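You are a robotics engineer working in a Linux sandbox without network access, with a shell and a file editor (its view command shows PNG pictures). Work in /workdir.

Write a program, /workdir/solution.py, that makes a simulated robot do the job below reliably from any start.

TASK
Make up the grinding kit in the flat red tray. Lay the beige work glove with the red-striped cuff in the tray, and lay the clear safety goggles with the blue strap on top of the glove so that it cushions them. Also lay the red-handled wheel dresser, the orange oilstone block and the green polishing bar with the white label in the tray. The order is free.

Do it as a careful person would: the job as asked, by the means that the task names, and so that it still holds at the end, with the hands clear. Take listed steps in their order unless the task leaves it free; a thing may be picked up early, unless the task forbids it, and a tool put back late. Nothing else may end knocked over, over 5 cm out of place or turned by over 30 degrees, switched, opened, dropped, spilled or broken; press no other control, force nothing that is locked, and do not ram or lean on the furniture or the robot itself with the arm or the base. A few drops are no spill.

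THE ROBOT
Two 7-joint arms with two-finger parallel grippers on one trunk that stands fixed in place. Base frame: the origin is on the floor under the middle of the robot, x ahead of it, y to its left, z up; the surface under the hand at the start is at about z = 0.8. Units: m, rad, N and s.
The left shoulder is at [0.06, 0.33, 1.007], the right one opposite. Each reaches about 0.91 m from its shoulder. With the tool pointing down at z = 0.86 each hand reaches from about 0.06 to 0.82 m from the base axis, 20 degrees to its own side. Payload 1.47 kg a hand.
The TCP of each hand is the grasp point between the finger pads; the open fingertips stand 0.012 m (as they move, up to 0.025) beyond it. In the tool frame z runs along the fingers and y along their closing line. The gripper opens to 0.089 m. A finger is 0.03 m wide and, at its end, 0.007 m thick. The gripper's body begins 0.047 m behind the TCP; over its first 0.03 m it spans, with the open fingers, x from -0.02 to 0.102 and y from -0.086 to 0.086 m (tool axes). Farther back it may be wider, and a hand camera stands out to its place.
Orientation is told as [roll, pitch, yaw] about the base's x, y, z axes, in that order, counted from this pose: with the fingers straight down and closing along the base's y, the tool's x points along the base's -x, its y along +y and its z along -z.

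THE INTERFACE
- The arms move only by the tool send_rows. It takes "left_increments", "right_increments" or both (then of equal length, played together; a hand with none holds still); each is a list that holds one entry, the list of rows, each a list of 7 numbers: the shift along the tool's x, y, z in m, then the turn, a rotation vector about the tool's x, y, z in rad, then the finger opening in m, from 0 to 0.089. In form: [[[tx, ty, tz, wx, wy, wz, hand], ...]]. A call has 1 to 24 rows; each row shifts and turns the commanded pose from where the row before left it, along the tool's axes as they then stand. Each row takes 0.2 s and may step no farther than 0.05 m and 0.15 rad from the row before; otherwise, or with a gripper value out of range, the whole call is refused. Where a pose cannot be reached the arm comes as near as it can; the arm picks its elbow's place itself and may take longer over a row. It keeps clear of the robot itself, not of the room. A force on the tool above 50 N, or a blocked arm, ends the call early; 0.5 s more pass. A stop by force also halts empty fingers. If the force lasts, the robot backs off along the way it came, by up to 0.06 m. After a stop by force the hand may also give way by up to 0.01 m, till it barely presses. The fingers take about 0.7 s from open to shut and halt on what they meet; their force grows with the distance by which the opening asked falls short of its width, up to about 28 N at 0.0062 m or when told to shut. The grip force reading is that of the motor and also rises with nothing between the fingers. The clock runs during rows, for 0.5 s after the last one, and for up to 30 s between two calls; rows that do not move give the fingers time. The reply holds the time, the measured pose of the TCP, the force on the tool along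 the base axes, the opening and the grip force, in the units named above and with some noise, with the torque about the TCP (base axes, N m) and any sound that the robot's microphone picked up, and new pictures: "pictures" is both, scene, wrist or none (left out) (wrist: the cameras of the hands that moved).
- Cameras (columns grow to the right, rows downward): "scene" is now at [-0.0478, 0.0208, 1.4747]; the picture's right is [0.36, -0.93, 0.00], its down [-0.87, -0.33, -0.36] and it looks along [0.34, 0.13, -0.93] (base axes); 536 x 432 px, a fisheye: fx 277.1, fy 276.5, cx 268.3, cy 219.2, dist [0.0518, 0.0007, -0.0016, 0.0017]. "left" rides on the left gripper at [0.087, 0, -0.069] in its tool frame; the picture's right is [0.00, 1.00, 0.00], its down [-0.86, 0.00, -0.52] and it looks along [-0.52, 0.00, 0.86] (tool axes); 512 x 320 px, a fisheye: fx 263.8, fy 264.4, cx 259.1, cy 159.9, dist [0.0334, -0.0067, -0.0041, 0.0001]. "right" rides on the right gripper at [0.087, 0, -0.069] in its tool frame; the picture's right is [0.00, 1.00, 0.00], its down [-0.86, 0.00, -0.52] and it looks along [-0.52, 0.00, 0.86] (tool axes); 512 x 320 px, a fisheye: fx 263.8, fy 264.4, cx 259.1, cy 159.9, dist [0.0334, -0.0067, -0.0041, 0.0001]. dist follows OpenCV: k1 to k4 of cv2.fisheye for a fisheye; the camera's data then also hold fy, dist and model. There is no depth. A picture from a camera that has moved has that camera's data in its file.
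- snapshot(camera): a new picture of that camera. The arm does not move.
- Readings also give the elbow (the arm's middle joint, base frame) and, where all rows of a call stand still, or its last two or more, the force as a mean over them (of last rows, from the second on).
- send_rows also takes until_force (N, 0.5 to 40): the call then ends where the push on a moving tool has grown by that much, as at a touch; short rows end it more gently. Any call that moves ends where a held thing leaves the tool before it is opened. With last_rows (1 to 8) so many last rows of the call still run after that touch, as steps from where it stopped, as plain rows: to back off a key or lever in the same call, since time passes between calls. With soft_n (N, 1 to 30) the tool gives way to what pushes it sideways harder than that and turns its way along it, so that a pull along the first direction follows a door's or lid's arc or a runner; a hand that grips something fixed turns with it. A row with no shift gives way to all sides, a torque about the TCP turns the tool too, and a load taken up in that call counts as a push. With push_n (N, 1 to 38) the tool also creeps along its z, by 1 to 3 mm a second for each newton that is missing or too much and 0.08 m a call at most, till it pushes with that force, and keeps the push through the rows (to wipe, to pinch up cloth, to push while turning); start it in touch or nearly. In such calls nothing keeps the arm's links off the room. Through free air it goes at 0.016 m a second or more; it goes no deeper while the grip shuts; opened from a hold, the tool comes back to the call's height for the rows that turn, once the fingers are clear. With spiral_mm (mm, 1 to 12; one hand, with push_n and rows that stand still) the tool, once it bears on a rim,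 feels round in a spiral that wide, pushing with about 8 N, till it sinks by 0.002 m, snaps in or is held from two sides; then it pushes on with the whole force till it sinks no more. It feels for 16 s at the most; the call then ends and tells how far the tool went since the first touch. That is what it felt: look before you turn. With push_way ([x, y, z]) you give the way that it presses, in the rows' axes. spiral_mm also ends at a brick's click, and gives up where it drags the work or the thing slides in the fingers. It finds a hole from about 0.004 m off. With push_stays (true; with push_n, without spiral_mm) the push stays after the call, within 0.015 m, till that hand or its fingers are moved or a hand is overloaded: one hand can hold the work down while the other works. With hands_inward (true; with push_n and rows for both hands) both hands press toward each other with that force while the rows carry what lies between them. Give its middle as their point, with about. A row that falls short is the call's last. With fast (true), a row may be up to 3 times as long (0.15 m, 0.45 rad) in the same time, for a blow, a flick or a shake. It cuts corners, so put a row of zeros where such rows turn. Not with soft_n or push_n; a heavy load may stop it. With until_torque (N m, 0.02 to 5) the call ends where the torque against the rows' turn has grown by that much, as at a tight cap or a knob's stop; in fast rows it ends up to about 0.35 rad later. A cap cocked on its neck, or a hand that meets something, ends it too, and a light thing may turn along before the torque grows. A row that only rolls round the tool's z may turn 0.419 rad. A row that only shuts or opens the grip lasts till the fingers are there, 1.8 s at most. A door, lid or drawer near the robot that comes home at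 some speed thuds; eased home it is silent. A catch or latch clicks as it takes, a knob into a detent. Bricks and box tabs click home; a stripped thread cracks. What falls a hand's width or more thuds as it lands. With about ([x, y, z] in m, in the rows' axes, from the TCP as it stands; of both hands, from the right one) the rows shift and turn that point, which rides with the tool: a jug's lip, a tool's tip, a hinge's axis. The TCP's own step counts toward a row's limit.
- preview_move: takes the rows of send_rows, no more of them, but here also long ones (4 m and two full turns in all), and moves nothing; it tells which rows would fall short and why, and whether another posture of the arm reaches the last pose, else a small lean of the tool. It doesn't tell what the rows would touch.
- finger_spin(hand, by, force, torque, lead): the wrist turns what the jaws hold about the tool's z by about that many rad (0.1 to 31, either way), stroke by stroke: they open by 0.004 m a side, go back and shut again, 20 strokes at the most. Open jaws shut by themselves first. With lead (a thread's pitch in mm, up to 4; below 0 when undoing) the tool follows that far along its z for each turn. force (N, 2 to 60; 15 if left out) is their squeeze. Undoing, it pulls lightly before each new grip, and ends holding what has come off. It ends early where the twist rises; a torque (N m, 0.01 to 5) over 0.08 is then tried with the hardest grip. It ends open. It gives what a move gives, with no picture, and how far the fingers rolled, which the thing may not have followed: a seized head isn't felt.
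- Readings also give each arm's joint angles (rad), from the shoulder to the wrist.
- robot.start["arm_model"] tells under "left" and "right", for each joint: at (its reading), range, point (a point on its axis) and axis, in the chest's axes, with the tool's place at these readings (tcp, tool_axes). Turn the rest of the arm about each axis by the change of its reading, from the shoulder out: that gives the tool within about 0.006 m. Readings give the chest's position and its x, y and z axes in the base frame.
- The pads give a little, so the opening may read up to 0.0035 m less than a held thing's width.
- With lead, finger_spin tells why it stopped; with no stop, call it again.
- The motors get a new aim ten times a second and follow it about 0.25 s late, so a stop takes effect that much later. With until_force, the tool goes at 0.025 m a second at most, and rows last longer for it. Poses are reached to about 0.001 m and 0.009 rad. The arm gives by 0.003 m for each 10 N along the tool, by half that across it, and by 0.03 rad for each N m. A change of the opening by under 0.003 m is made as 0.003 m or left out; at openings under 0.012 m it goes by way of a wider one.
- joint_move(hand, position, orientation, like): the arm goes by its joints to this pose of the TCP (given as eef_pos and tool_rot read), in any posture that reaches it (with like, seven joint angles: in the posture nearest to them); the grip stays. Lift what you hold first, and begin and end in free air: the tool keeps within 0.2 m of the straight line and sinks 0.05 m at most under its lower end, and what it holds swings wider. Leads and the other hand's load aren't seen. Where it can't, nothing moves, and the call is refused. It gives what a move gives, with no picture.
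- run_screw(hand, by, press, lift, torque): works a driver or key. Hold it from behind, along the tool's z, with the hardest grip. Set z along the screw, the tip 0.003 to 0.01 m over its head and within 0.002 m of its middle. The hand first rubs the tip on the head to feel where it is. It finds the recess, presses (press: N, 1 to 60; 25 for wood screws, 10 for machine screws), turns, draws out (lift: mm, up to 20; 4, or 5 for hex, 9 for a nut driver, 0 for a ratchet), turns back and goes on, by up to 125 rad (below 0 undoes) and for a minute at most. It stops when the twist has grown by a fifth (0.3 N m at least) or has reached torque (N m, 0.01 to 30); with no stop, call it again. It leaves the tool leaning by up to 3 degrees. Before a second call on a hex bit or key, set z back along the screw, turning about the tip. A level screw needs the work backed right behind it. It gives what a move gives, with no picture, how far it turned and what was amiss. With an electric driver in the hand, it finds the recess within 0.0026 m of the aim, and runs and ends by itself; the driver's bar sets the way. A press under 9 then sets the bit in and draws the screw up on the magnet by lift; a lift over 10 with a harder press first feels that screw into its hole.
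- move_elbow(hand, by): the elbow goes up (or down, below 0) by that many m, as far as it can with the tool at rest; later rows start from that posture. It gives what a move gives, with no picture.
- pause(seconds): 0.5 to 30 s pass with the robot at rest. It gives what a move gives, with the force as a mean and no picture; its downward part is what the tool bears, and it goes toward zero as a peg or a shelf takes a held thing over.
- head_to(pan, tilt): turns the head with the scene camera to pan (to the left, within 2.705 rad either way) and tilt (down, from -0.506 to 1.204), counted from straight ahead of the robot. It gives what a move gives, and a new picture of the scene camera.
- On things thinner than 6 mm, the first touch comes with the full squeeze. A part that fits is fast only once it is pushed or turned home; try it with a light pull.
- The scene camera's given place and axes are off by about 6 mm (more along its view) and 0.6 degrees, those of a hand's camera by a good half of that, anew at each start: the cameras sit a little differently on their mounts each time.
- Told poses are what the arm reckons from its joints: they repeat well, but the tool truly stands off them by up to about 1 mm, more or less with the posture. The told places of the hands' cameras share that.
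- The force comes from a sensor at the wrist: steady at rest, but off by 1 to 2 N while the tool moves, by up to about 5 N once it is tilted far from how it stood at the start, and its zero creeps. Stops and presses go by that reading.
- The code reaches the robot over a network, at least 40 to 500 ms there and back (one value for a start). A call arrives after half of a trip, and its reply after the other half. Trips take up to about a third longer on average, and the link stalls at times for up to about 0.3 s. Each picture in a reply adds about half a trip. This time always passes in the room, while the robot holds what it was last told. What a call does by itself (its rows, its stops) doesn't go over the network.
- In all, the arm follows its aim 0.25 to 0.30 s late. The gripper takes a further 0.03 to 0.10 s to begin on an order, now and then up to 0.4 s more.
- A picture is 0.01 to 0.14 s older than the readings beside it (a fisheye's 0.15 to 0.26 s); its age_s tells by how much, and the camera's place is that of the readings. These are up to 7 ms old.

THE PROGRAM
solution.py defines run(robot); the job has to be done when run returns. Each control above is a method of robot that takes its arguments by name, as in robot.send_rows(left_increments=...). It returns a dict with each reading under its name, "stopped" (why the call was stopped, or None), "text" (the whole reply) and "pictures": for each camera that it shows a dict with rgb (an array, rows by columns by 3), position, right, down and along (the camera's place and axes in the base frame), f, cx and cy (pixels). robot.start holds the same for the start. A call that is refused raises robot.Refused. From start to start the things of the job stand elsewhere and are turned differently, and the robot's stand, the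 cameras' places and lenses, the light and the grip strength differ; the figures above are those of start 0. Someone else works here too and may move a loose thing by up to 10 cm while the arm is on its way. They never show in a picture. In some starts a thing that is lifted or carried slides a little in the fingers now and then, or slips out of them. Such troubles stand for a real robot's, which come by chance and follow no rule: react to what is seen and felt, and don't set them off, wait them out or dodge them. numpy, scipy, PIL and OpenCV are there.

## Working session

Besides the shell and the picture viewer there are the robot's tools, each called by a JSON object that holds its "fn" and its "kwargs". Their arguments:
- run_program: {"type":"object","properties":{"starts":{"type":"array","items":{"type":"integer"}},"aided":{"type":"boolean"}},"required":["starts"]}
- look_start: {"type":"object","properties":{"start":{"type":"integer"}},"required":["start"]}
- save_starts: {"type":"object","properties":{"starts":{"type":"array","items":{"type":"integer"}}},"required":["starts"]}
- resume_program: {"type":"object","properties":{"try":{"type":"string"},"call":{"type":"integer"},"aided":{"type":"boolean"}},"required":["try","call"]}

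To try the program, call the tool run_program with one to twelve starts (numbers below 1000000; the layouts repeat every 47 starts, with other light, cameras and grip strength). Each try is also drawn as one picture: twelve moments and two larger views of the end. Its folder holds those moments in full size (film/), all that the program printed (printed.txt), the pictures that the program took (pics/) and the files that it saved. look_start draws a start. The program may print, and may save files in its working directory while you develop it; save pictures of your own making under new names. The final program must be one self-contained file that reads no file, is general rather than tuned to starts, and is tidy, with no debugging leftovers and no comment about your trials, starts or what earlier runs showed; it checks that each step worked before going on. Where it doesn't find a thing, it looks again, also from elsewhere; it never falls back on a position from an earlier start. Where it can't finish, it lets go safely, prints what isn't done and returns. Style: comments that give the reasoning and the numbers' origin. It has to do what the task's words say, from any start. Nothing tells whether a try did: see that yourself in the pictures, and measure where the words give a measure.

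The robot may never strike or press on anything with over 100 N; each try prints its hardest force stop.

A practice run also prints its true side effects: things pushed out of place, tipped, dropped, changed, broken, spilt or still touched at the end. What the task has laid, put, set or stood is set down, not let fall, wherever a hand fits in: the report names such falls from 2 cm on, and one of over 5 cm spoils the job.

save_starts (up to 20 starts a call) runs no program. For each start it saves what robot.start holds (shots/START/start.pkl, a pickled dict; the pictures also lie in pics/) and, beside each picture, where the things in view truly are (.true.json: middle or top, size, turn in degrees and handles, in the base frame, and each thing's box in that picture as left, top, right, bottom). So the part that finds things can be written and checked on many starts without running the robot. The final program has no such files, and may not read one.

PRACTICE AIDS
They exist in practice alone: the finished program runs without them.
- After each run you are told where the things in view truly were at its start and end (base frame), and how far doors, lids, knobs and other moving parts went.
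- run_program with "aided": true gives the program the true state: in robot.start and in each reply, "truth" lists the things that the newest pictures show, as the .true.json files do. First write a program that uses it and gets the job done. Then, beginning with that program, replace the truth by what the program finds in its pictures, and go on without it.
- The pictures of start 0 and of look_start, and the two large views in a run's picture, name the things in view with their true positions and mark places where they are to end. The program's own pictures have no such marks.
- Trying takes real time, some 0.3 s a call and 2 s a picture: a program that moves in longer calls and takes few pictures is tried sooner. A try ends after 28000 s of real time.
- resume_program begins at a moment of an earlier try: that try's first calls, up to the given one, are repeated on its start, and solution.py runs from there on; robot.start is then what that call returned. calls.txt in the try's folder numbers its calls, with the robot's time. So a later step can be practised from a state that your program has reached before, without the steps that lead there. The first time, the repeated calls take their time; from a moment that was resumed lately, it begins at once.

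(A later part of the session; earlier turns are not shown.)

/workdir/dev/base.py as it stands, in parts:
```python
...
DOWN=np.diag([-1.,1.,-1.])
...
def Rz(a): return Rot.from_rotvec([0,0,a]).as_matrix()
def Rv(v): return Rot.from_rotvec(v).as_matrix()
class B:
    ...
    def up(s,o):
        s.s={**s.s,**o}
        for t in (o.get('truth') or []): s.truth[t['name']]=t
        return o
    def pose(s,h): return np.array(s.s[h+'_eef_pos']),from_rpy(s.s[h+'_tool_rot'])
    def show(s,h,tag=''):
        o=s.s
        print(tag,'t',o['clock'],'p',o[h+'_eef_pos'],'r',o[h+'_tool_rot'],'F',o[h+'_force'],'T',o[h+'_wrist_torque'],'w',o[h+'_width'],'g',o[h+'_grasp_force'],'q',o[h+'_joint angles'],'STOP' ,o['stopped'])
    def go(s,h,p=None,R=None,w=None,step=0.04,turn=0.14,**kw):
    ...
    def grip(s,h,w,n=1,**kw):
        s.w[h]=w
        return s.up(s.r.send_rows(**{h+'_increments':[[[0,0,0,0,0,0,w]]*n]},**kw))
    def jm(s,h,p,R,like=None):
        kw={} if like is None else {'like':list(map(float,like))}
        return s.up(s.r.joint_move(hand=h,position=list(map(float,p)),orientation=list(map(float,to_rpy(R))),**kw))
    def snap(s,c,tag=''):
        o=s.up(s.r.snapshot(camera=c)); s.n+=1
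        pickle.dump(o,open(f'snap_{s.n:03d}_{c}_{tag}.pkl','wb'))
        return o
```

View /workdir/dev/v/a.png

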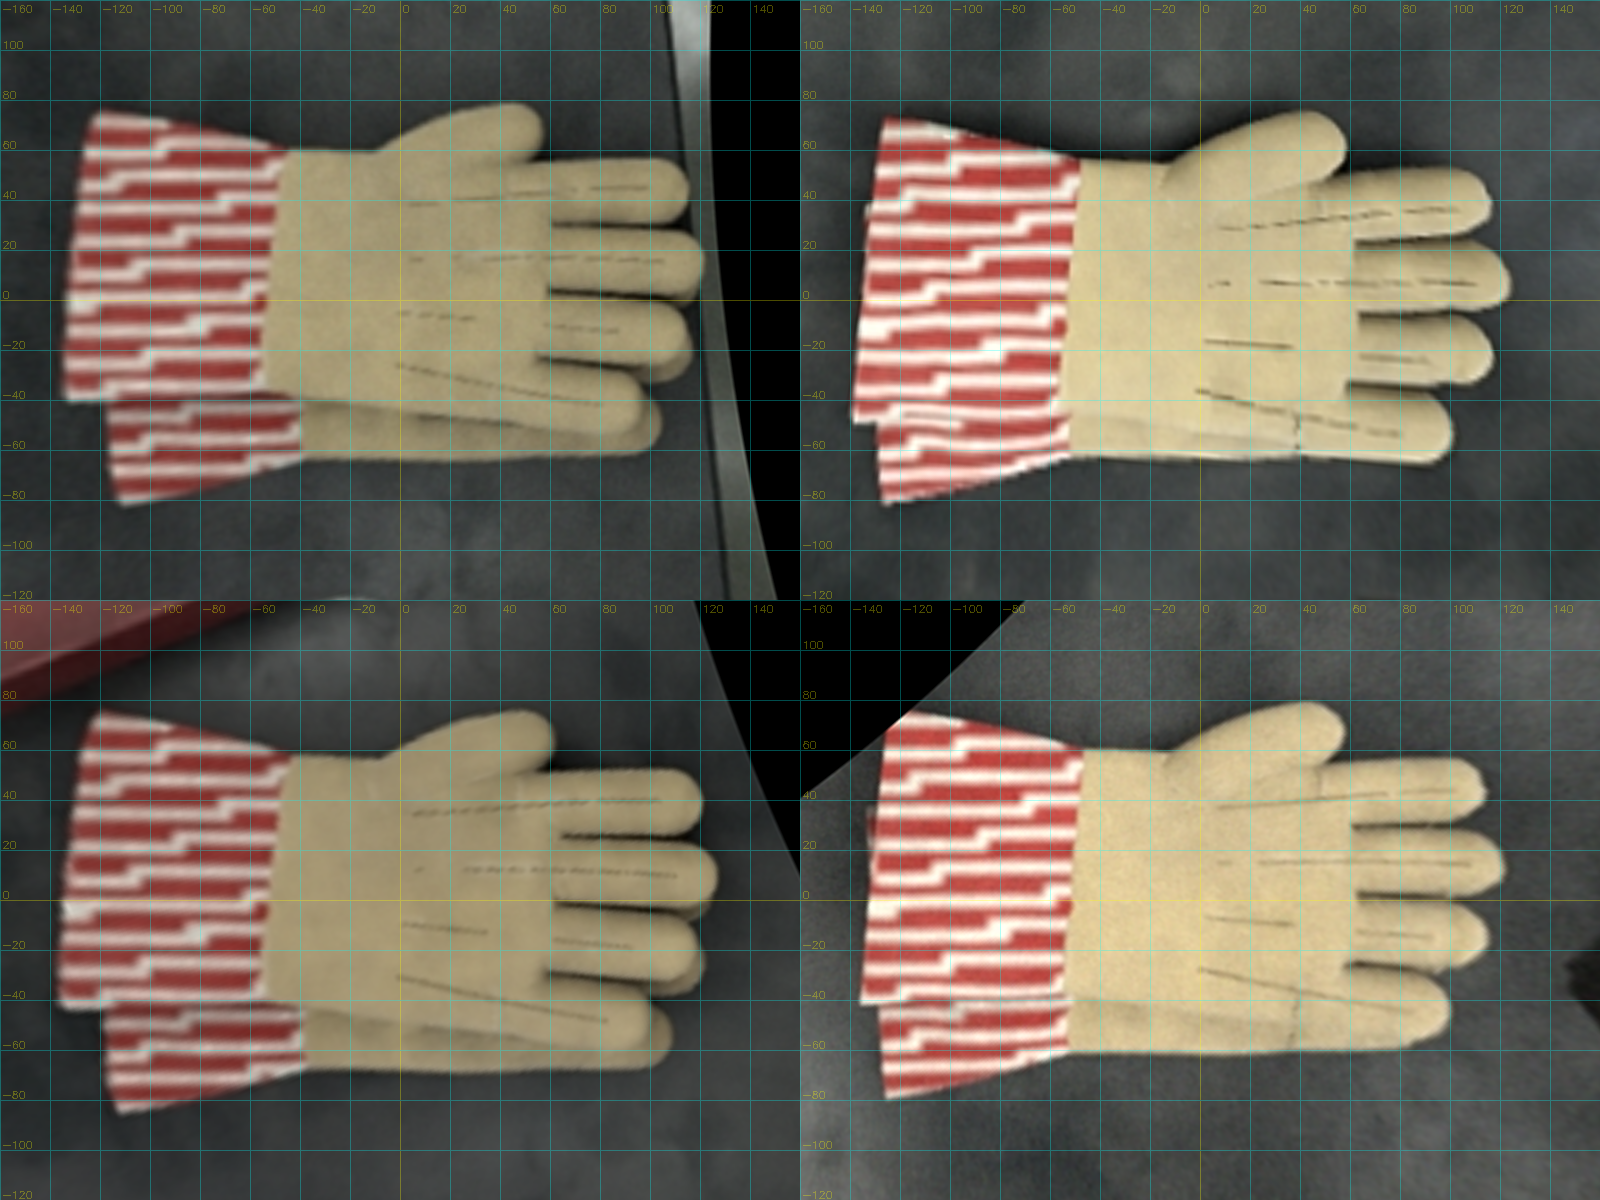

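```bash
cd /workdir; cat > dev/e2.py <<'E'
def run(robot):
    b=B(robot); h='left'
    g=b.truth['work gloves']; c=np.array(g['centre']); yaw=np.radians(g['yaw'])
    ax=np.array([np.cos(yaw),np.sin(yaw),0]); ay=np.array([-np.sin(yaw),np.cos(yaw),0])
    R=Rz(yaw+np.pi/2)@DOWN
    b.jm(h,[c[0],c[1],1.0],Rz(np.pi)@DOWN,like=[0,-0.2,0,2,0,1.3,0]); b.show(h,'jm')
    b.grip(h,0.0)
    def probe(u,v,R):
        g=b.truth['work gloves']; c=np.array(g['centre'])
        p=c+u*ax+v*ay
        b.go(h,[p[0],p[1],0.857],R)
        o=b.go(h,[p[0],p[1],0.828],R,step=0.004,until_force=2.5)
        z=o[h+'_eef_pos'][2]-0.8248; q=np.array(o[h+'_eef_pos'])-c
        print('probe %.3f %.3f (%.4f %.4f) h %.4f'%(u,v,q@ax,q@ay,z),o[h+'_force'],b.truth['work gloves']['centre'],b.truth['work gloves']['yaw'],bool(o['stopped']))
        b.go(h,[p[0],p[1],0.857],R)
        return z
    R=Rz(yaw+np.pi/2+np.pi/2*(1 if np.cos(yaw)>0 else -1))@DOWN
    b.go(h,[c[0],c[1],0.9],R); b.show(h)
    for u in (-0.115,-0.07,-0.03,0.02,0.06,0.10):
        for sg in (1,-1):
            for v in np.arange(0.035,0.1,0.007):
                if probe(u,sg*v,R)<0.005: break
    R=Rz(np.pi/2)@R
    b.go(h,None,R); b.show(h)
    for v in (0.0,0.04,-0.04):
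        for sg in (1,-1):
            for u in np.arange(0.10,0.16,0.007):
                if probe(sg*u,v,R)<0.005: break
    b.go(h,[c[0],c[1],1.0],R)
E
cat dev/base.py dev/e2.py > solution.py
```

```text
(no output)
```

{"fn": "run_program", "kwargs": {"starts": [9], "aided": true}}

```text
start 9: the program ran to its end; ended at 552 s after 473 calls; force stops 0; side effects: none; picture: runs/003_start9/film.png
truly, at the start (base frame, m): work gloves middle [0.531, 0.381, 0.813], turned 3.0 degrees; tray top [0.766, -0.077, 0.802], turned 9.0 degrees; safety goggles middle [0.777, 0.593, 0.837], turned -179.0 degrees; wheel dresser middle [0.461, -0.331, 0.812], turned 157.0 degrees; oilstone middle [0.766, -0.355, 0.81], turned -47.0 degrees; polishing bar middle [0.744, 0.265, 0.815], turned -98.0 degrees; red tray middle [0.766, -0.077, 0.812], turned 9.0 degrees
truly, at the end (base frame, m): work gloves middle [0.547, 0.385, 0.813], turned 3.0 degrees; tray top [0.766, -0.077, 0.802], turned 9.0 degrees; safety goggles middle [0.777, 0.593, 0.837], turned -179.0 degrees; wheel dresser middle [0.461, -0.331, 0.812], turned 157.0 degrees; oilstone middle [0.766, -0.355, 0.81], turned -47.0 degrees; polishing bar middle [0.744, 0.265, 0.815], turned -98.0 degrees; red tray middle [0.766, -0.077, 0.812], turned 9.0 degrees
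(0.1497 0.0401) h 0.0039 [0.2, 0.0, -0.4] [0.544, 0.385, 0.813] 3.0 False
probe -0.100 0.040 (-0.0987 0.0402) h 0.0256 [0.1, 0.3, 0.1] [0.544, 0.385, 0.813] 3.0 True
probe -0.107 0.040 (-0.1065 0.0398) h 0.0256 [0.1, 0.4, 0.4] [0.544, 0.385, 0.813] 3.0 True
probe -0.114 0.040 (-0.1134 0.0404) h 0.0256 [0.1, 0.2, 0.3] [0.544, 0.385, 0.813] 3.0 True
probe -0.121 0.040 (-0.1207 0.0399) h 0.0258 [0.1, 0.2, -0.1] [0.544, 0.385, 0.813] 3.0 True
probe -0.128 0.040 (-0.1280 0.0395) h 0.0257 [0.0, 0.1, -0.2] [0.544, 0.385, 0.813] 3.0 True
probe -0.135 0.040 (-0.1348 0.0392) h 0.0256 [0.0, 0.3, 0.7] [0.544, 0.385, 0.813] 3.0 True
probe -0.142 0.040 (-0.1417 0.0399) h 0.0256 [0.3, 0.0, 0.5] [0.544, 0.385, 0.813] 3.0 True
probe -0.149 0.040 (-0.1487 0.0396) h 0.0179 [0.1, 0.3, -0.1] [0.544, 0.385, 0.813] 3.0 True
probe -0.156 0.040 (-0.1565 0.0399) h 0.0026 [0.3, 0.2, -0.2] [0.544, 0.385, 0.813] 3.0 False
probe 0.100 -0.040 (0.0997 -0.0401) h 0.0258 [0.2, 0.1, 0.5] [0.544, 0.385, 0.813] 3.0 True
probe 0.107 -0.040 (0.1075 -0.0398) h 0.0259 [0.0, 0.0, 0.5] [0.544, 0.385, 0.813] 3.0 True
probe 0.114 -0.040 (0.1143 -0.0402) h 0.0257 [0.0, 0.3, 0.4] [0.544, 0.385, 0.813] 3.0 True
probe 0.121 -0.040 (0.1213 -0.0397) h 0.0257 [0.0, 0.3, 0.6] [0.545, 0.385, 0.813] 3.0 True
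probe 0.128 -0.040 (0.1288 -0.0401) h 0.0257 [0.0, 0.2, 0.3] [0.545, 0.385, 0.813] 3.0 True
probe 0.135 -0.040 (0.1349 -0.0399) h 0.0258 [0.1, 0.2, 0.9] [0.545, 0.385, 0.813] 3.0 True
probe 0.142 -0.040 (0.1420 -0.0399) h 0.0174 [0.1, 0.2, 0.5] [0.545, 0.385, 0.813] 3.0 True
probe 0.149 -0.040 (0.1491 -0.0398) h 0.0024 [0.1, 0.2, 0.1] [0.545, 0.385, 0.813] 3.0 False
probe -0.100 -0.040 (-0.0992 -0.0397) h 0.0257 [-0.1, 0.3, 0.6] [0.545, 0.385, 0.813] 3.0 True
probe -0.107 -0.040 (-0.1064 -0.0402) h 0.0259 [-0.4, 0.2, 0.5] [0.545, 0.385, 0.813] 3.0 True
probe -0.114 -0.040 (-0.1131 -0.0400) h 0.0258 [-0.2, 0.6, 0.5] [0.545, 0.385, 0.813] 3.0 True
probe -0.121 -0.040 (-0.1203 -0.0396) h 0.0258 [-0.1, 0.2, 0.4] [0.545, 0.385, 0.813] 3.0 True
probe -0.128 -0.040 (-0.1275 -0.0410) h 0.0258 [-0.1, 0.4, 0.3] [0.545, 0.385, 0.813] 3.0 True
probe -0.135 -0.040 (-0.1347 -0.0396) h 0.0257 [-0.3, 0.4, 0.7] [0.545, 0.385, 0.813] 3.0 True
probe -0.142 -0.040 (-0.1414 -0.0395) h 0.0253 [-0.1, 0.3, -0.1] [0.547, 0.385, 0.813] 3.0 True
probe -0.149 -0.040 (-0.1488 -0.0398) h 0.0178 [0.2, 0.5, 0.0] [0.547, 0.385, 0.813] 3.0 True
probe -0.156 -0.040 (-0.1566 -0.0403) h 0.0028 [0.0, 0.4, -0.2] [0.547, 0.385, 0.813] 3.0 False
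```

```bash
cd /workdir; cat runs/*start9/printed.txt | cut -c1-200
```

```text
jm t 3.8 p [0.5307, 0.3816, 0.9995] r [0.003, -0.003, -3.138] F [0.1, 0.1, -0.3] T [-0.02, 0.01, 0.0] w 0.0889 g 0.0 q [0.054, -0.003, -0.164, 1.951, 0.002, 1.199, -0.106] STOP None
 t 6.7 p [0.5316, 0.3817, 0.8997] r [-0.004, 0.007, -3.09] F [0.4, 0.0, 0.5] T [0.03, 0.05, 0.0] w 0.0 g 22.7 q [0.051, 0.091, -0.161, 2.14, 0.014, 0.906, -0.066] STOP None
probe -0.115 0.035 (-0.1147 0.0353) h 0.0255 [-0.3, 0.2, 0.5] [0.531, 0.381, 0.813] 2.0 True
probe -0.115 0.042 (-0.1142 0.0413) h 0.0255 [0.1, -0.3, 0.4] [0.532, 0.381, 0.813] 2.0 True
probe -0.115 0.049 (-0.1146 0.0486) h 0.0258 [0.0, 0.0, 0.8] [0.532, 0.381, 0.813] 2.0 True
probe -0.115 0.056 (-0.1150 0.0554) h 0.0256 [0.0, -0.1, 0.5] [0.532, 0.381, 0.813] 2.0 True
probe -0.115 0.063 (-0.1147 0.0630) h 0.0257 [0.2, -0.1, 0.3] [0.532, 0.381, 0.813] 2.0 True
probe -0.115 0.070 (-0.1150 0.0704) h 0.0255 [-0.3, 0.1, 0.9] [0.532, 0.381, 0.813] 2.0 True
probe -0.115 0.077 (-0.1148 0.0770) h 0.0180 [0.3, 0.0, 0.1] [0.532, 0.381, 0.813] 2.0 True
probe -0.115 0.084 (-0.1156 0.0845) h 0.0031 [0.2, 0.1, 0.0] [0.532, 0.381, 0.813] 2.0 False
probe -0.115 -0.035 (-0.1147 -0.0349) h 0.0257 [0.1, 0.0, 0.4] [0.533, 0.381, 0.813] 2.0 True
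probe -0.115 -0.042 (-0.1147 -0.0426) h 0.0256 [0.0, 0.1, 0.4] [0.533, 0.381, 0.813] 2.0 True
probe -0.115 -0.049 (-0.1144 -0.0490) h 0.0257 [0.0, 0.2, 0.5] [0.533, 0.381, 0.813] 2.0 True
probe -0.115 -0.056 (-0.1148 -0.0563) h 0.0257 [-0.1, 0.0, 0.4] [0.533, 0.381, 0.813] 2.0 True
probe -0.115 -0.063 (-0.1151 -0.0641) h 0.0258 [-0.1, -0.1, 0.5] [0.533, 0.381, 0.813] 2.0 True
probe -0.115 -0.070 (-0.1142 -0.0699) h 0.0256 [0.3, 0.2, 0.7] [0.533, 0.381, 0.813] 2.0 True
probe -0.115 -0.077 (-0.1144 -0.0773) h 0.0257 [0.1, -0.1, 0.5] [0.533, 0.381, 0.813] 2.0 True
probe -0.115 -0.084 (-0.1145 -0.0844) h 0.0179 [0.0, -0.2, 0.6] [0.533, 0.381, 0.813] 2.0 True
probe -0.115 -0.091 (-0.1149 -0.0907) h 0.0028 [0.2, 0.0, -0.1] [0.533, 0.381, 0.813] 2.0 False
probe -0.070 0.035 (-0.0690 0.0357) h 0.0259 [0.0, 0.1, 0.5] [0.533, 0.381, 0.813] 2.0 True
probe -0.070 0.042 (-0.0694 0.0426) h 0.0257 [-0.2, 0.1, 0.4] [0.533, 0.381, 0.813] 2.0 True
probe -0.070 0.049 (-0.0699 0.0489) h 0.0256 [-0.1, 0.0, 0.4] [0.533, 0.381, 0.813] 2.0 True
probe -0.070 0.056 (-0.0700 0.0560) h 0.0259 [-0.1, 0.1, 0.5] [0.533, 0.381, 0.813] 2.0 True
probe -0.070 0.063 (-0.0698 0.0634) h 0.0258 [0.0, 0.0, 0.8] [0.533, 0.381, 0.813] 2.0 True
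probe -0.070 0.070 (-0.0705 0.0700) h 0.0256 [-0.1, 0.0, 0.5] [0.533, 0.381, 0.813] 2.0 True
probe -0.070 0.077 (-0.0700 0.0768) h 0.0255 [0.2, 0.3, 1.0] [0.533, 0.381, 0.813] 2.0 True
probe -0.070 0.084 (-0.0699 0.0837) h 0.0179 [0.1, 0.1, 0.1] [0.533, 0.381, 0.813] 2.0 True
probe -0.070 0.091 (-0.0700 0.0909) h 0.0031 [0.2, 0.0, 0.1] [0.533, 0.381, 0.813] 2.0 False
probe -0.070 -0.035 (-0.0693 -0.0352) h 0.0256 [0.3, -0.1, 0.5] [0.533, 0.381, 0.813] 2.0 True
probe -0.070 -0.042 (-0.0697 -0.0423) h 0.0257 [-0.6, 0.1, 0.8] [0.533, 0.381, 0.813] 2.0 True
probe -0.070 -0.049 (-0.0698 -0.0487) h 0.0258 [0.1, 0.1, 0.6] [0.534, 0.381, 0.813] 2.0 True
probe -0.070 -0.056 (-0.0704 -0.0567) h 0.0256 [0.0, 0.0, 0.5] [0.534, 0.381, 0.813] 2.0 True
probe -0.070 -0.063 (-0.0700 -0.0627) h 0.0257 [0.3, 0.3, 0.5] [0.534, 0.381, 0.813] 2.0 True
probe -0.070 -0.070 (-0.0705 -0.0698) h 0.0259 [-0.4, 0.1, 0.7] [0.534, 0.381, 0.813] 2.0 True
probe -0.070 -0.077 (-0.0695 -0.0773) h 0.0257 [-0.1, -0.2, 0.4] [0.533, 0.381, 0.813] 2.0 True
probe -0.070 -0.084 (-0.0702 -0.0841) h 0.0180 [0.0, 0.0, 0.4] [0.534, 0.381, 0.813] 2.0 True
probe -0.070 -0.091 (-0.0705 -0.0914) h 0.0031 [0.2, 0.0, 0.0] [0.534, 0.381, 0.813] 2.0 False
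probe -0.030 0.035 (-0.0290 0.0354) h 0.0256 [0.3, 0.2, 0.3] [0.534, 0.381, 0.813] 2.0 True
probe -0.030 0.042 (-0.0303 0.0412) h 0.0256 [-0.1, 0.2, 0.3] [0.534, 0.382, 0.813] 2.0 True
probe -0.030 0.049 (-0.0304 0.0491) h 0.0256 [-0.3, -0.2, 0.3] [0.534, 0.382, 0.813] 2.0 True
probe -0.030 0.056 (-0.0294 0.0565) h 0.0257 [0.0, 0.1, 0.3] [0.534, 0.382, 0.813] 2.0 True
probe -0.030 0.063 (-0.0296 0.0627) h 0.0258 [-0.1, -0.1, 0.5] [0.534, 0.382, 0.813] 2.0 True
probe -0.030 0.070 (-0.0299 0.0700) h 0.0257 [0.5, 0.3, 0.3] [0.534, 0.382, 0.813] 2.0 True
probe -0.030 0.077 (-0.0304 0.0771) h 0.0258 [0.1, 0.0, 0.5] [0.535, 0.382, 0.813] 2.0 True
probe -0.030 0.084 (-0.0304 0.0842) h 0.0177 [-0.4, 0.1, 0.4] [0.535, 0.382, 0.813] 2.0 True
probe -0.030 0.091 (-0.0303 0.0908) h 0.0029 [0.1, 0.2, -0.3] [0.535, 0.382, 0.813] 2.0 False
probe -0.030 -0.035 (-0.0299 -0.0355) h 0.0256 [0.5, 0.1, 0.3] [0.535, 0.382, 0.813] 2.0 True
probe -0.030 -0.042 (-0.0295 -0.0423) h 0.0257 [0.3, 0.1, 0.2] [0.536, 0.382, 0.813] 2.0 True
probe -0.030 -0.049 (-0.0298 -0.0487) h 0.0258 [0.0, 0.0, 0.5] [0.536, 0.382, 0.813] 2.0 True
probe -0.030 -0.056 (-0.0296 -0.0567) h 0.0255 [0.2, 0.3, 0.3] [0.536, 0.382, 0.813] 2.0 True
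probe -0.030 -0.063 (-0.0294 -0.0627) h 0.0258 [-0.2, 0.3, 0.1] [0.536, 0.382, 0.813] 2.0 True
probe -0.030 -0.070 (-0.0297 -0.0698) h 0.0256 [0.2, -0.1, 0.3] [0.536, 0.382, 0.813] 2.0 True
probe -0.030 -0.077 (-0.0301 -0.0774) h 0.0256 [0.1, -0.1, 0.4] [0.536, 0.382, 0.813] 2.0 True
probe -0.030 -0.084 (-0.0300 -0.0837) h 0.0176 [0.1, -0.1, 0.4] [0.536, 0.382, 0.813] 2.0 True
probe -0.030 -0.091 (-0.0294 -0.0917) h 0.0031 [0.2, 0.0, 0.0] [0.536, 0.382, 0.813] 2.0 False
probe 0.020 0.035 (0.0205 0.0350) h 0.0256 [0.3, 0.0, 0.1] [0.537, 0.382, 0.813] 2.0 True
probe 0.020 0.042 (0.0203 0.0421) h 0.0256 [0.1, 0.1, 0.3] [0.537, 0.382, 0.813] 2.0 True
probe 0.020 0.049 (0.0206 0.0488) h 0.0256 [0.0, 0.0, 0.2] [0.537, 0.382, 0.813] 2.0 True
probe 0.020 0.056 (0.0205 0.0568) h 0.0256 [-0.4, 0.6, 0.7] [0.537, 0.382, 0.813] 2.0 True
probe 0.020 0.063 (0.0200 0.0629) h 0.0257 [0.4, 0.1, 0.3] [0.538, 0.382, 0.813] 2.0 True
probe 0.020 0.070 (0.0209 0.0704) h 0.0257 [0.4, 0.1, 0.2] [0.538, 0.382, 0.813] 2.0 True
probe 0.020 0.077 (0.0206 0.0768) h 0.0258 [0.1, -0.1, 0.3] [0.538, 0.382, 0.813] 2.0 True
probe 0.020 0.084 (0.0201 0.0840) h 0.0255 [0.0, 0.0, 0.8] [0.538, 0.382, 0.813] 2.0 True
probe 0.020 0.091 (0.0197 0.0911) h 0.0177 [0.1, 0.5, 0.3] [0.538, 0.383, 0.813] 2.0 True
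probe 0.020 0.098 (0.0200 0.0985) h 0.0031 [0.1, 0.0, -0.2] [0.538, 0.383, 0.813] 2.0 False
probe 0.020 -0.035 (0.0199 -0.0348) h 0.0257 [0.2, 0.0, 0.2] [0.539, 0.383, 0.813] 2.0 True
probe 0.020 -0.042 (0.0204 -0.0419) h 0.0258 [0.7, 0.2, 0.4] [0.539, 0.383, 0.813] 2.0 True
probe 0.020 -0.049 (0.0207 -0.0494) h 0.0259 [0.3, 0.2, 0.3] [0.54, 0.383, 0.813] 2.0 True
probe 0.020 -0.056 (0.0206 -0.0567) h 0.0257 [0.2, -0.2, 0.3] [0.54, 0.383, 0.813] 2.0 True
probe 0.020 -0.063 (0.0202 -0.0622) h 0.0257 [0.4, 0.0, 0.3] [0.54, 0.383, 0.813] 2.0 True
probe 0.020 -0.070 (0.0204 -0.0699) h 0.0257 [0.0, 0.1, 0.1] [0.54, 0.383, 0.813] 2.0 True
probe 0.020 -0.077 (0.0211 -0.0772) h 0.0255 [0.3, 0.2, 0.8] [0.54, 0.382, 0.813] 2.0 True
probe 0.020 -0.084 (0.0202 -0.0840) h 0.0179 [0.2, 0.1, 0.3] [0.54, 0.382, 0.813] 2.0 True
probe 0.020 -0.091 (0.0207 -0.0914) h 0.0035 [0.4, 0.1, -0.1] [0.54, 0.382, 0.813] 2.0 False
probe 0.060 0.035 (0.0602 0.0356) h 0.0257 [0.1, 0.0, 0.3] [0.54, 0.382, 0.813] 2.0 True
probe 0.060 0.042 (0.0606 0.0420) h 0.0258 [0.2, 0.2, 0.5] [0.54, 0.382, 0.813] 2.0 True
probe 0.060 0.049 (0.0607 0.0493) h 0.0257 [0.0, -0.1, 0.2] [0.54, 0.382, 0.813] 2.0 True
probe 0.060 0.056 (0.0599 0.0553) h 0.0258 [0.5, 0.2, 0.2] [0.541, 0.383, 0.813] 2.0 True
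probe 0.060 0.063 (0.0606 0.0634) h 0.0257 [0.4, 0.1, 0.1] [0.541, 0.383, 0.813] 2.0 True
probe 0.060 0.070 (0.0611 0.0705) h 0.0257 [0.6, 0.2, 0.4] [0.541, 0.383, 0.813] 2.0 True
probe 0.060 0.077 (0.0604 0.0779) h 0.0257 [0.0, 0.1, 0.4] [0.541, 0.383, 0.813] 2.0 True
probe 0.060 0.084 (0.0606 0.0841) h 0.0256 [0.3, 0.4, 0.8] [0.541, 0.383, 0.813] 2.0 True
probe 0.060 0.091 (0.0593 0.0914) h 0.0023 [0.1, 0.2, 0.0] [0.541, 0.383, 0.813] 2.0 False
probe 0.060 -0.035 (0.0595 -0.0351) h 0.0258 [0.7, 0.4, 0.3] [0.541, 0.383, 0.813] 2.0 True
probe 0.060 -0.042 (0.0600 -0.0421) h 0.0258 [0.2, 0.3, 0.4] [0.541, 0.383, 0.813] 2.0 True
probe 0.060 -0.049 (0.0600 -0.0492) h 0.0257 [0.5, 0.3, 0.4] [0.541, 0.383, 0.813] 2.0 True
probe 0.060 -0.056 (0.0599 -0.0557) h 0.0257 [0.4, 0.4, 0.3] [0.542, 0.383, 0.813] 2.0 True
probe 0.060 -0.063 (0.0606 -0.0632) h 0.0256 [0.4, 0.4, 0.4] [0.542, 0.383, 0.813] 2.0 True
probe 0.060 -0.070 (0.0609 -0.0699) h 0.0259 [0.0, 0.3, 0.3] [0.542, 0.383, 0.813] 2.0 True
probe 0.060 -0.077 (0.0604 -0.0770) h 0.0236 [0.1, 0.3, -0.4] [0.541, 0.385, 0.813] 3.0 True
probe 0.060 -0.084 (0.0603 -0.0842) h 0.0179 [-0.1, 0.3, 0.2] [0.541, 0.385, 0.813] 3.0 True
probe 0.060 -0.091 (0.0606 -0.0915) h 0.0029 [0.3, 0.3, -0.3] [0.541, 0.385, 0.813] 3.0 False
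probe 0.100 0.035 (0.1005 0.0352) h 0.0257 [0.5, 0.2, 0.4] [0.541, 0.385, 0.813] 3.0 True
probe 0.100 0.042 (0.1012 0.0419) h 0.0257 [0.6, 0.3, 0.4] [0.541, 0.385, 0.813] 3.0 True
probe 0.100 0.049 (0.1013 0.0489) h 0.0256 [0.2, 0.2, 0.2] [0.541, 0.385, 0.813] 3.0 True
probe 0.100 0.056 (0.1006 0.0562) h 0.0257 [0.0, 0.0, 0.1] [0.541, 0.385, 0.813] 3.0 True
probe 0.100 0.063 (0.1010 0.0632) h 0.0255 [0.1, 0.3, 0.5] [0.541, 0.385, 0.813] 3.0 True
probe 0.100 0.070 (0.1001 0.0707) h 0.0038 [0.2, 0.0, -0.2] [0.541, 0.385, 0.813] 3.0 False
probe 0.100 -0.035 (0.1011 -0.0347) h 0.0256 [0.3, 0.2, 0.4] [0.541, 0.385, 0.813] 3.0 True
probe 0.100 -0.042 (0.1004 -0.0418) h 0.0257 [0.3, 0.2, 0.3] [0.541, 0.385, 0.813] 3.0 True
probe 0.100 -0.049 (0.1007 -0.0488) h 0.0257 [0.4, 0.2, 0.3] [0.541, 0.385, 0.813] 3.0 True
probe 0.100 -0.056 (0.1010 -0.0558) h 0.0258 [0.3, 0.0, 0.5] [0.541, 0.385, 0.813] 3.0 True
probe 0.100 -0.063 (0.1003 -0.0632) h 0.0258 [0.2, 0.1, 0.5] [0.541, 0.385, 0.813] 3.0 True
probe 0.100 -0.070 (0.1001 -0.0697) h 0.0257 [0.3, 0.2, 0.3] [0.542, 0.385, 0.813] 3.0 True
probe 0.100 -0.077 (0.1004 -0.0772) h 0.0176 [0.6, 0.2, 0.1] [0.541, 0.385, 0.813] 3.0 True
probe 0.100 -0.084 (0.1003 -0.0831) h 0.0147 [0.2, 0.2, -0.3] [0.541, 0.385, 0.813] 3.0 True
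probe 0.100 -0.091 (0.1006 -0.0911) h 0.0024 [0.3, 0.1, -0.1] [0.541, 0.385, 0.813] 3.0 False
 t 367.9 p [0.6458, 0.3002, 0.8581] r [-0.005, -0.002, -1.515] F [0.2, 0.3, -0.3] T [-0.02, 0.0, 0.0] w 0.0 g 22.5 q [0.295, 0.52, -0.293, 1.679, 0.178, 0.974, 1.564] STOP None
probe 0.100 0.000 (0.1000 -0.0007) h 0.0257 [0.0, 0.1, 0.3] [0.542, 0.385, 0.813] 3.0 True
probe 0.107 0.000 (0.1074 -0.0002) h 0.0257 [0.1, -0.1, 0.4] [0.542, 0.385, 0.813] 3.0 True
probe 0.114 0.000 (0.1148 -0.0001) h 0.0256 [0.1, 0.0, 0.6] [0.542, 0.385, 0.813] 3.0 True
probe 0.121 0.000 (0.1213 -0.0006) h 0.0255 [0.3, 0.3, 0.6] [0.542, 0.385, 0.813] 3.0 True
probe 0.128 0.000 (0.1283 -0.0000) h 0.0257 [0.0, 0.1, 0.3] [0.542, 0.385, 0.813] 3.0 True
probe 0.135 0.000 (0.1352 -0.0005) h 0.0255 [0.0, 0.1, 0.5] [0.542, 0.385, 0.813] 3.0 True
probe 0.142 0.000 (0.1422 0.0006) h 0.0177 [0.1, 0.3, 0.4] [0.542, 0.385, 0.813] 3.0 True
probe 0.149 0.000 (0.1489 -0.0004) h 0.0032 [0.2, 0.2, -0.1] [0.542, 0.385, 0.813] 3.0 False
probe -0.100 0.000 (-0.1002 -0.0002) h 0.0257 [-0.1, 0.0, 0.6] [0.542, 0.385, 0.813] 3.0 True
probe -0.107 0.000 (-0.1074 0.0006) h 0.0257 [0.1, 0.0, 0.6] [0.542, 0.385, 0.813] 3.0 True
probe -0.114 0.000 (-0.1146 0.0002) h 0.0258 [-0.1, 0.1, 0.3] [0.542, 0.385, 0.813] 3.0 True
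probe -0.121 0.000 (-0.1212 -0.0008) h 0.0258 [0.0, 0.1, 0.4] [0.542, 0.385, 0.813] 3.0 True
probe -0.128 0.000 (-0.1273 -0.0000) h 0.0254 [0.0, -0.2, 0.4] [0.543, 0.385, 0.813] 3.0 True
probe -0.135 0.000 (-0.1348 -0.0004) h 0.0257 [0.0, 0.0, 0.3] [0.543, 0.385, 0.813] 3.0 True
probe -0.142 0.000 (-0.1419 0.0002) h 0.0255 [0.0, 0.1, 1.0] [0.543, 0.385, 0.813] 3.0 True
probe -0.149 0.000 (-0.1485 -0.0000) h 0.0178 [0.2, -0.1, -0.1] [0.543, 0.385, 0.813] 3.0 True
probe -0.156 0.000 (-0.1556 0.0007) h 0.0034 [0.2, -0.1, -0.3] [0.543, 0.385, 0.813] 3.0 False
probe 0.100 0.040 (0.1004 0.0406) h 0.0257 [0.0, -0.1, 0.4] [0.543, 0.385, 0.813] 3.0 True
probe 0.107 0.040 (0.1072 0.0399) h 0.0256 [0.2, 0.0, 0.2] [0.543, 0.385, 0.813] 3.0 True
probe 0.114 0.040 (0.1140 0.0405) h 0.0256 [-0.2, -0.1, 0.1] [0.543, 0.385, 0.813] 3.0 True
probe 0.121 0.040 (0.1207 0.0391) h 0.0258 [0.1, -0.2, -0.1] [0.543, 0.385, 0.813] 3.0 True
probe 0.128 0.040 (0.1281 0.0404) h 0.0254 [-0.1, -0.1, 0.4] [0.543, 0.385, 0.813] 3.0 True
probe 0.135 0.040 (0.1348 0.0405) h 0.0257 [0.3, 0.0, 0.2] [0.544, 0.385, 0.813] 3.0 True
probe 0.142 0.040 (0.1419 0.0401) h 0.0178 [0.3, 0.2, 0.4] [0.544, 0.385, 0.813] 3.0 True
probe 0.149 0.040 (0.1497 0.0401) h 0.0039 [0.2, 0.0, -0.4] [0.544, 0.385, 0.813] 3.0 False
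probe -0.100 0.040 (-0.0987 0.0402) h 0.0256 [0.1, 0.3, 0.1] [0.544, 0.385, 0.813] 3.0 True
probe -0.107 0.040 (-0.1065 0.0398) h 0.0256 [0.1, 0.4, 0.4] [0.544, 0.385, 0.813] 3.0 True
probe -0.114 0.040 (-0.1134 0.0404) h 0.0256 [0.1, 0.2, 0.3] [0.544, 0.385, 0.813] 3.0 True
probe -0.121 0.040 (-0.1207 0.0399) h 0.0258 [0.1, 0.2, -0.1] [0.544, 0.385, 0.813] 3.0 True
probe -0.128 0.040 (-0.1280 0.0395) h 0.0257 [0.0, 0.1, -0.2] [0.544, 0.385, 0.813] 3.0 True
probe -0.135 0.040 (-0.1348 0.0392) h 0.0256 [0.0, 0.3, 0.7] [0.544, 0.385, 0.813] 3.0 True
probe -0.142 0.040 (-0.1417 0.0399) h 0.0256 [0.3, 0.0, 0.5] [0.544, 0.385, 0.813] 3.0 True
probe -0.149 0.040 (-0.1487 0.0396) h 0.0179 [0.1, 0.3, -0.1] [0.544, 0.385, 0.813] 3.0 True
probe -0.156 0.040 (-0.1565 0.0399) h 0.0026 [0.3, 0.2, -0.2] [0.544, 0.385, 0.813] 3.0 False
probe 0.100 -0.040 (0.0997 -0.0401) h 0.0258 [0.2, 0.1, 0.5] [0.544, 0.385, 0.813] 3.0 True
probe 0.107 -0.040 (0.1075 -0.0398) h 0.0259 [0.0, 0.0, 0.5] [0.544, 0.385, 0.813] 3.0 True
probe 0.114 -0.040 (0.1143 -0.0402) h 0.0257 [0.0, 0.3, 0.4] [0.544, 0.385, 0.813] 3.0 True
probe 0.121 -0.040 (0.1213 -0.0397) h 0.0257 [0.0, 0.3, 0.6] [0.545, 0.385, 0.813] 3.0 True
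probe 0.128 -0.040 (0.1288 -0.0401) h 0.0257 [0.0, 0.2, 0.3] [0.545, 0.385, 0.813] 3.0 True
probe 0.135 -0.040 (0.1349 -0.0399) h 0.0258 [0.1, 0.2, 0.9] [0.545, 0.385, 0.813] 3.0 True
probe 0.142 -0.040 (0.1420 -0.0399) h 0.0174 [0.1, 0.2, 0.5] [0.545, 0.385, 0.813] 3.0 True
probe 0.149 -0.040 (0.1491 -0.0398) h 0.0024 [0.1, 0.2, 0.1] [0.545, 0.385, 0.813] 3.0 False
probe -0.100 -0.040 (-0.0992 -0.0397) h 0.0257 [-0.1, 0.3, 0.6] [0.545, 0.385, 0.813] 3.0 True
probe -0.107 -0.040 (-0.1064 -0.0402) h 0.0259 [-0.4, 0.2, 0.5] [0.545, 0.385, 0.813] 3.0 True
probe -0.114 -0.040 (-0.1131 -0.0400) h 0.0258 [-0.2, 0.6, 0.5] [0.545, 0.385, 0.813] 3.0 True
probe -0.121 -0.040 (-0.1203 -0.0396) h 0.0258 [-0.1, 0.2, 0.4] [0.545, 0.385, 0.813] 3.0 True
probe -0.128 -0.040 (-0.1275 -0.0410) h 0.0258 [-0.1, 0.4, 0.3] [0.545, 0.385, 0.813] 3.0 True
probe -0.135 -0.040 (-0.1347 -0.0396) h 0.0257 [-0.3, 0.4, 0.7] [0.545, 0.385, 0.813] 3.0 True
probe -0.142 -0.040 (-0.1414 -0.0395) h 0.0253 [-0.1, 0.3, -0.1] [0.547, 0.385, 0.813] 3.0 True
probe -0.149 -0.040 (-0.1488 -0.0398) h 0.0178 [0.2, 0.5, 0.0] [0.547, 0.385, 0.813] 3.0 True
probe -0.156 -0.040 (-0.1566 -0.0403) h 0.0028 [0.0, 0.4, -0.2] [0.547, 0.385, 0.813] 3.0 False
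```

```bash
cd /workdir; cat >> dev/base.py <<'E'
def rows_between(p0,R0,p1,R1,n,w):
    rv=Rot.from_matrix(R0.T@R1).as_rotvec()
    return [[*map(float,(R0@Rv(rv*k/n)).T@(np.array(p1)-p0)/n),*map(float,rv/n),float(w)] for k in range(n)]
def go2(b,pl,Rl,pr,Rr,n,**kw):
    a=rows_between(*b.pose('left'),pl,Rl,n,b.w['left']); c=rows_between(*b.pose('right'),pr,Rr,n,b.w['right'])
    return b.up(b.r.send_rows(left_increments=[a],right_increments=[c],**kw))
def tr(b,n='work gloves'):
    t=b.truth[n]; print('   TRUTH',n,t['centre'],t['yaw'],t['tilt'],t['foot_top_z'])
E
cat > dev/e3.py <<'E'
def run(robot):
    b=B(robot); h='left'
    def frame():
        g=b.truth['work gloves']; c=np.array(g['centre'])*[1,1,0]; yaw=np.radians(g['yaw'])
        return c,yaw,np.array([np.cos(yaw),np.sin(yaw),0]),np.array([-np.sin(yaw),np.cos(yaw),0])
    Z=np.array([0,0,1.])
    c,yaw,ax,ay=frame()
    R=Rz(np.pi)@DOWN
    b.jm(h,c+Z,R,like=[0,-0.2,0,2,0,1.3,0]); b.show(h,'jm')
    # pinch
    b.go(h,c+0.86*Z,R,w=0.05)
    b.go(h,c+0.83*Z,R,step=0.004,until_force=3); b.show(h,'touch w=.05')
    b.grip(h,0.05,3,push_n=8); b.show(h,'push')
    b.grip(h,0.0,6,push_n=8); b.show(h,'pinch')
    b.go(h,c+0.87*Z,R); b.show(h,'lift'); b.snap(h); tr(b)
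    # drag with open fingers
    b.go(h,c+0.87*Z,R,w=0.089); b.grip(h,0.089,3)
    b.go(h,c+0.83*Z,R,step=0.004,until_force=3); b.show(h,'touch w=.089')
    b.grip(h,0.089,3,push_n=6); b.show(h,'push')
    p,_=b.pose(h)
    o=b.go(h,p+[0.05,0,0],Rz(0.1)@R,step=0.01,push_n=6); b.show(h,'drag'); b.snap(h); tr(b)
    p,R1=b.pose(h); b.go(h,p+0.04*Z,R1)
    c,yaw,ax,ay=frame()
    # corner grip at the cuff
    d=(ax+ay)/2**.5
    p=c-0.135*ax-0.076*ay+0.02*d
    R=Rz(np.arctan2(d[1],d[0]))@DOWN
    b.go(h,p+0.87*Z,R); b.show(h,'above corner')
    b.go(h,p+0.822*Z,R,step=0.005,until_force=4); b.show(h,'corner'); b.snap(h)
    b.grip(h,0.0); b.show(h,'shut'); b.snap(h); tr(b)
    p,_=b.pose(h); b.go(h,p+0.02*Z,R,step=0.005); b.show(h,'lift'); b.snap(h); tr(b)
    b.go(h,p,R,step=0.005,until_force=5); b.grip(h,0.089); b.go(h,p+0.1*Z,R); b.snap(h); tr(b)
    # two hands
    c,yaw,ax,ay=frame()
    if ay[1]<0: ay=-ay
    a=np.arctan2(ay[1],ay[0])
    Rl=Rz(a+np.pi)@DOWN   # camera outward
    Rr=Rv(np.cross(-Z,ay)*0.35)@Rz(a+np.pi)@DOWN  # camera inward, leaning
    b.go(h,c+0.11*ay+0.9*Z,Rl); b.show(h,'L above')
    b.jm('right',c-0.11*ay+0.95*Z,Rr,like=[1,0.5,0,1.6,0,1,0]); b.show('right','R above')
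    o=go2(b,c+0.11*ay+0.816*Z,Rl,c-0.11*ay+0.82*Z,Rr,20,until_force=5); b.show(h,'down'); b.show('right','down'); b.snap('left'); b.snap('right'); b.snap('scene')
    pl,_=b.pose('left'); pr,_=b.pose('right')
    o=go2(b,pl-0.03*ay,Rl,pr+0.03*ay,Rr,15,until_force=4); b.show(h,'in'); b.show('right','in'); tr(b); print(o['text'])
    pl,Rl=b.pose('left'); pr,Rr=b.pose('right')
    o=go2(b,pl,Rl,pr,Rr,6,push_n=8,hands_inward=True); b.show(h,'press'); b.show('right','press'); print(o['text'])
    pl,Rl=b.pose('left'); pr,Rr=b.pose('right')
    o=go2(b,pl+0.035*Z,Rl,pr+0.035*Z,Rr,8,push_n=8,hands_inward=True); b.show(h,'lift'); b.show('right','lift'); print(o['text'])
    b.up(robot.pause(seconds=1.5)); b.show(h,'pause'); b.show('right','pause')
    b.snap('left'); b.snap('right'); b.snap('scene'); tr(b)
E
cat dev/base.py dev/e3.py > solution.py
```

```text
(no output)
```

{"fn": "run_program", "kwargs": {"starts": [3], "aided": true}}

```text
start 3: the program ran to its end; ended at 65 s after 38 calls; force stops 0; side effects: work gloves is still touched; picture: runs/004_start3/film.png
truly, at the start (base frame, m): work gloves middle [0.417, 0.233, 0.813], turned 174.0 degrees; tray top [0.568, -0.107, 0.802], turned -1.0 degrees; safety goggles middle [0.477, 0.438, 0.837], turned 23.0 degrees; wheel dresser middle [0.362, -0.338, 0.812], turned -168.0 degrees; oilstone middle [0.814, -0.398, 0.81], turned 107.0 degrees; polishing bar middle [0.721, 0.214, 0.815], turned 168.0 degrees; red tray middle [0.568, -0.107, 0.812], turned -1.0 degrees
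truly, at the end (base frame, m): work gloves middle [0.432, 0.206, 0.826], turned 172.0 degrees; tray top [0.568, -0.107, 0.802], turned -1.0 degrees; safety goggles middle [0.477, 0.438, 0.837], turned 23.0 degrees; wheel dresser middle [0.362, -0.338, 0.812], turned -168.0 degrees; polishing bar middle [0.721, 0.214, 0.815], turned 168.0 degrees; red tray middle [0.568, -0.107, 0.812], turned -1.0 degrees

left_mean force: [0.8, 7.93, 0.17]
left_wrist_torque: [-0.01, -0.02, -0.29]
left_width: 0.0888
left_grasp_force: 0.1
left_joint angles: [0.049, -0.031, 0.03, 2.571, -0.005, 0.595, 1.546]
left_elbow: [0.103, 0.326, 1.3019]
right_eef_pos: [0.4185, 0.1168, 0.8199]
right_tool_rot: [-0.002, 0.347, -1.668]
right_force: [-2.2, -7.2, 2.7]
right_mean force: [-2.24, -7.11, 2.65]
right_wrist_torque: [-0.01, 0.1, 0.36]
right_width: 0.0892
right_grasp_force: 0.4
right_joint angles: [0.361, 0.447, 0.504, 2.089, 0.016, 0.382, -0.693]
right_elbow: [0.208, -0.247, 1.251]
left joints allow a turn about the tool's z of: [4.538, -1.396]
right joints allow a turn about the tool's z of: [4.363, -3.142]
chest position: [-0.0, -0.0001, 1.0071]
chest axes: [[1.0, 0.0, 0.0], [0.0, 1.0, 0.0], [0.0, 0.0, 1.0]]
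head pan, tilt: [0.339, 0.852]
lift t 60.7 p [0.4362, 0.2917, 0.8525] r [0.009, 0.004, -1.674] F [0.3, 1.5, -0.2] T [-0.03, -0.01, 0.0] w 0.0888 g 0.1 q [0.059, -0.126, 0.044, 2.545, 0.003, 0.714, 1.569] STOP None
lift t 60.7 p [0.4193, 0.1262, 0.8552] r [0.003, 0.351, -1.676] F [-0.2, -0.4, -0.2] T [-0.02, -0.01, 0.02] w 0.0888 g 0.3 q [0.363, 0.387, 0.522, 2.053, 0.031, 0.463, -0.668] STOP None
clock: 60.7
left_eef_pos: [0.4362, 0.2917, 0.8525]
left_tool_rot: [0.009, 0.004, -1.674]
left_force: [0.3, 1.5, -0.2]
left_wrist_torque: [-0.03, -0.01, 0.0]
left_width: 0.0888
left_grasp_force: 0.1
left_joint angles: [0.059, -0.126, 0.044, 2.545, 0.003, 0.714, 1.569]
left_elbow: [0.075, 0.327, 1.3041]
right_eef_pos: [0.4193, 0.1262, 0.8552]
right_tool_rot: [0.003, 0.351, -1.676]
right_force: [-0.2, -0.4, -0.2]
right_wrist_torque: [-0.02, -0.01, 0.02]
right_width: 0.0888
right_grasp_force: 0.3
right_joint angles: [0.363, 0.387, 0.522, 2.053, 0.031, 0.463, -0.668]
right_elbow: [0.194, -0.2509, 1.2608]
left joints allow a turn about the tool's z of: [4.712, -1.396]
right joints allow a turn about the tool's z of: [4.189, -3.142]
chest position: [-0.0, -0.0001, 1.0071]
chest axes: [[1.0, 0.0, 0.0], [0.0, 1.0, 0.0], [0.0, 0.0, 1.0]]
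head pan, tilt: [0.339, 0.852]
pause t 63.1 p [0.4362, 0.292, 0.8523] r [0.009, 0.003, -1.672] F [0.3, 1.6, -0.2] T [-0.03, -0.05, 0.0] w 0.0888 g 0.0 q [0.059, -0.126, 0.044, 2.545, 0.003, 0.714, 1.569] STOP None
pause t 63.1 p [0.4191, 0.1261, 0.8551] r [0.003, 0.349, -1.676] F [-0.3, -0.4, 0.0] T [-0.03, 0.0, 0.04] w 0.0888 g 0.1 q [0.363, 0.387, 0.522, 2.053, 0.031, 0.463, -0.668] STOP None
   TRUTH work gloves [0.432, 0.206, 0.826] 172.0 23 [0.791, 0.862]
```

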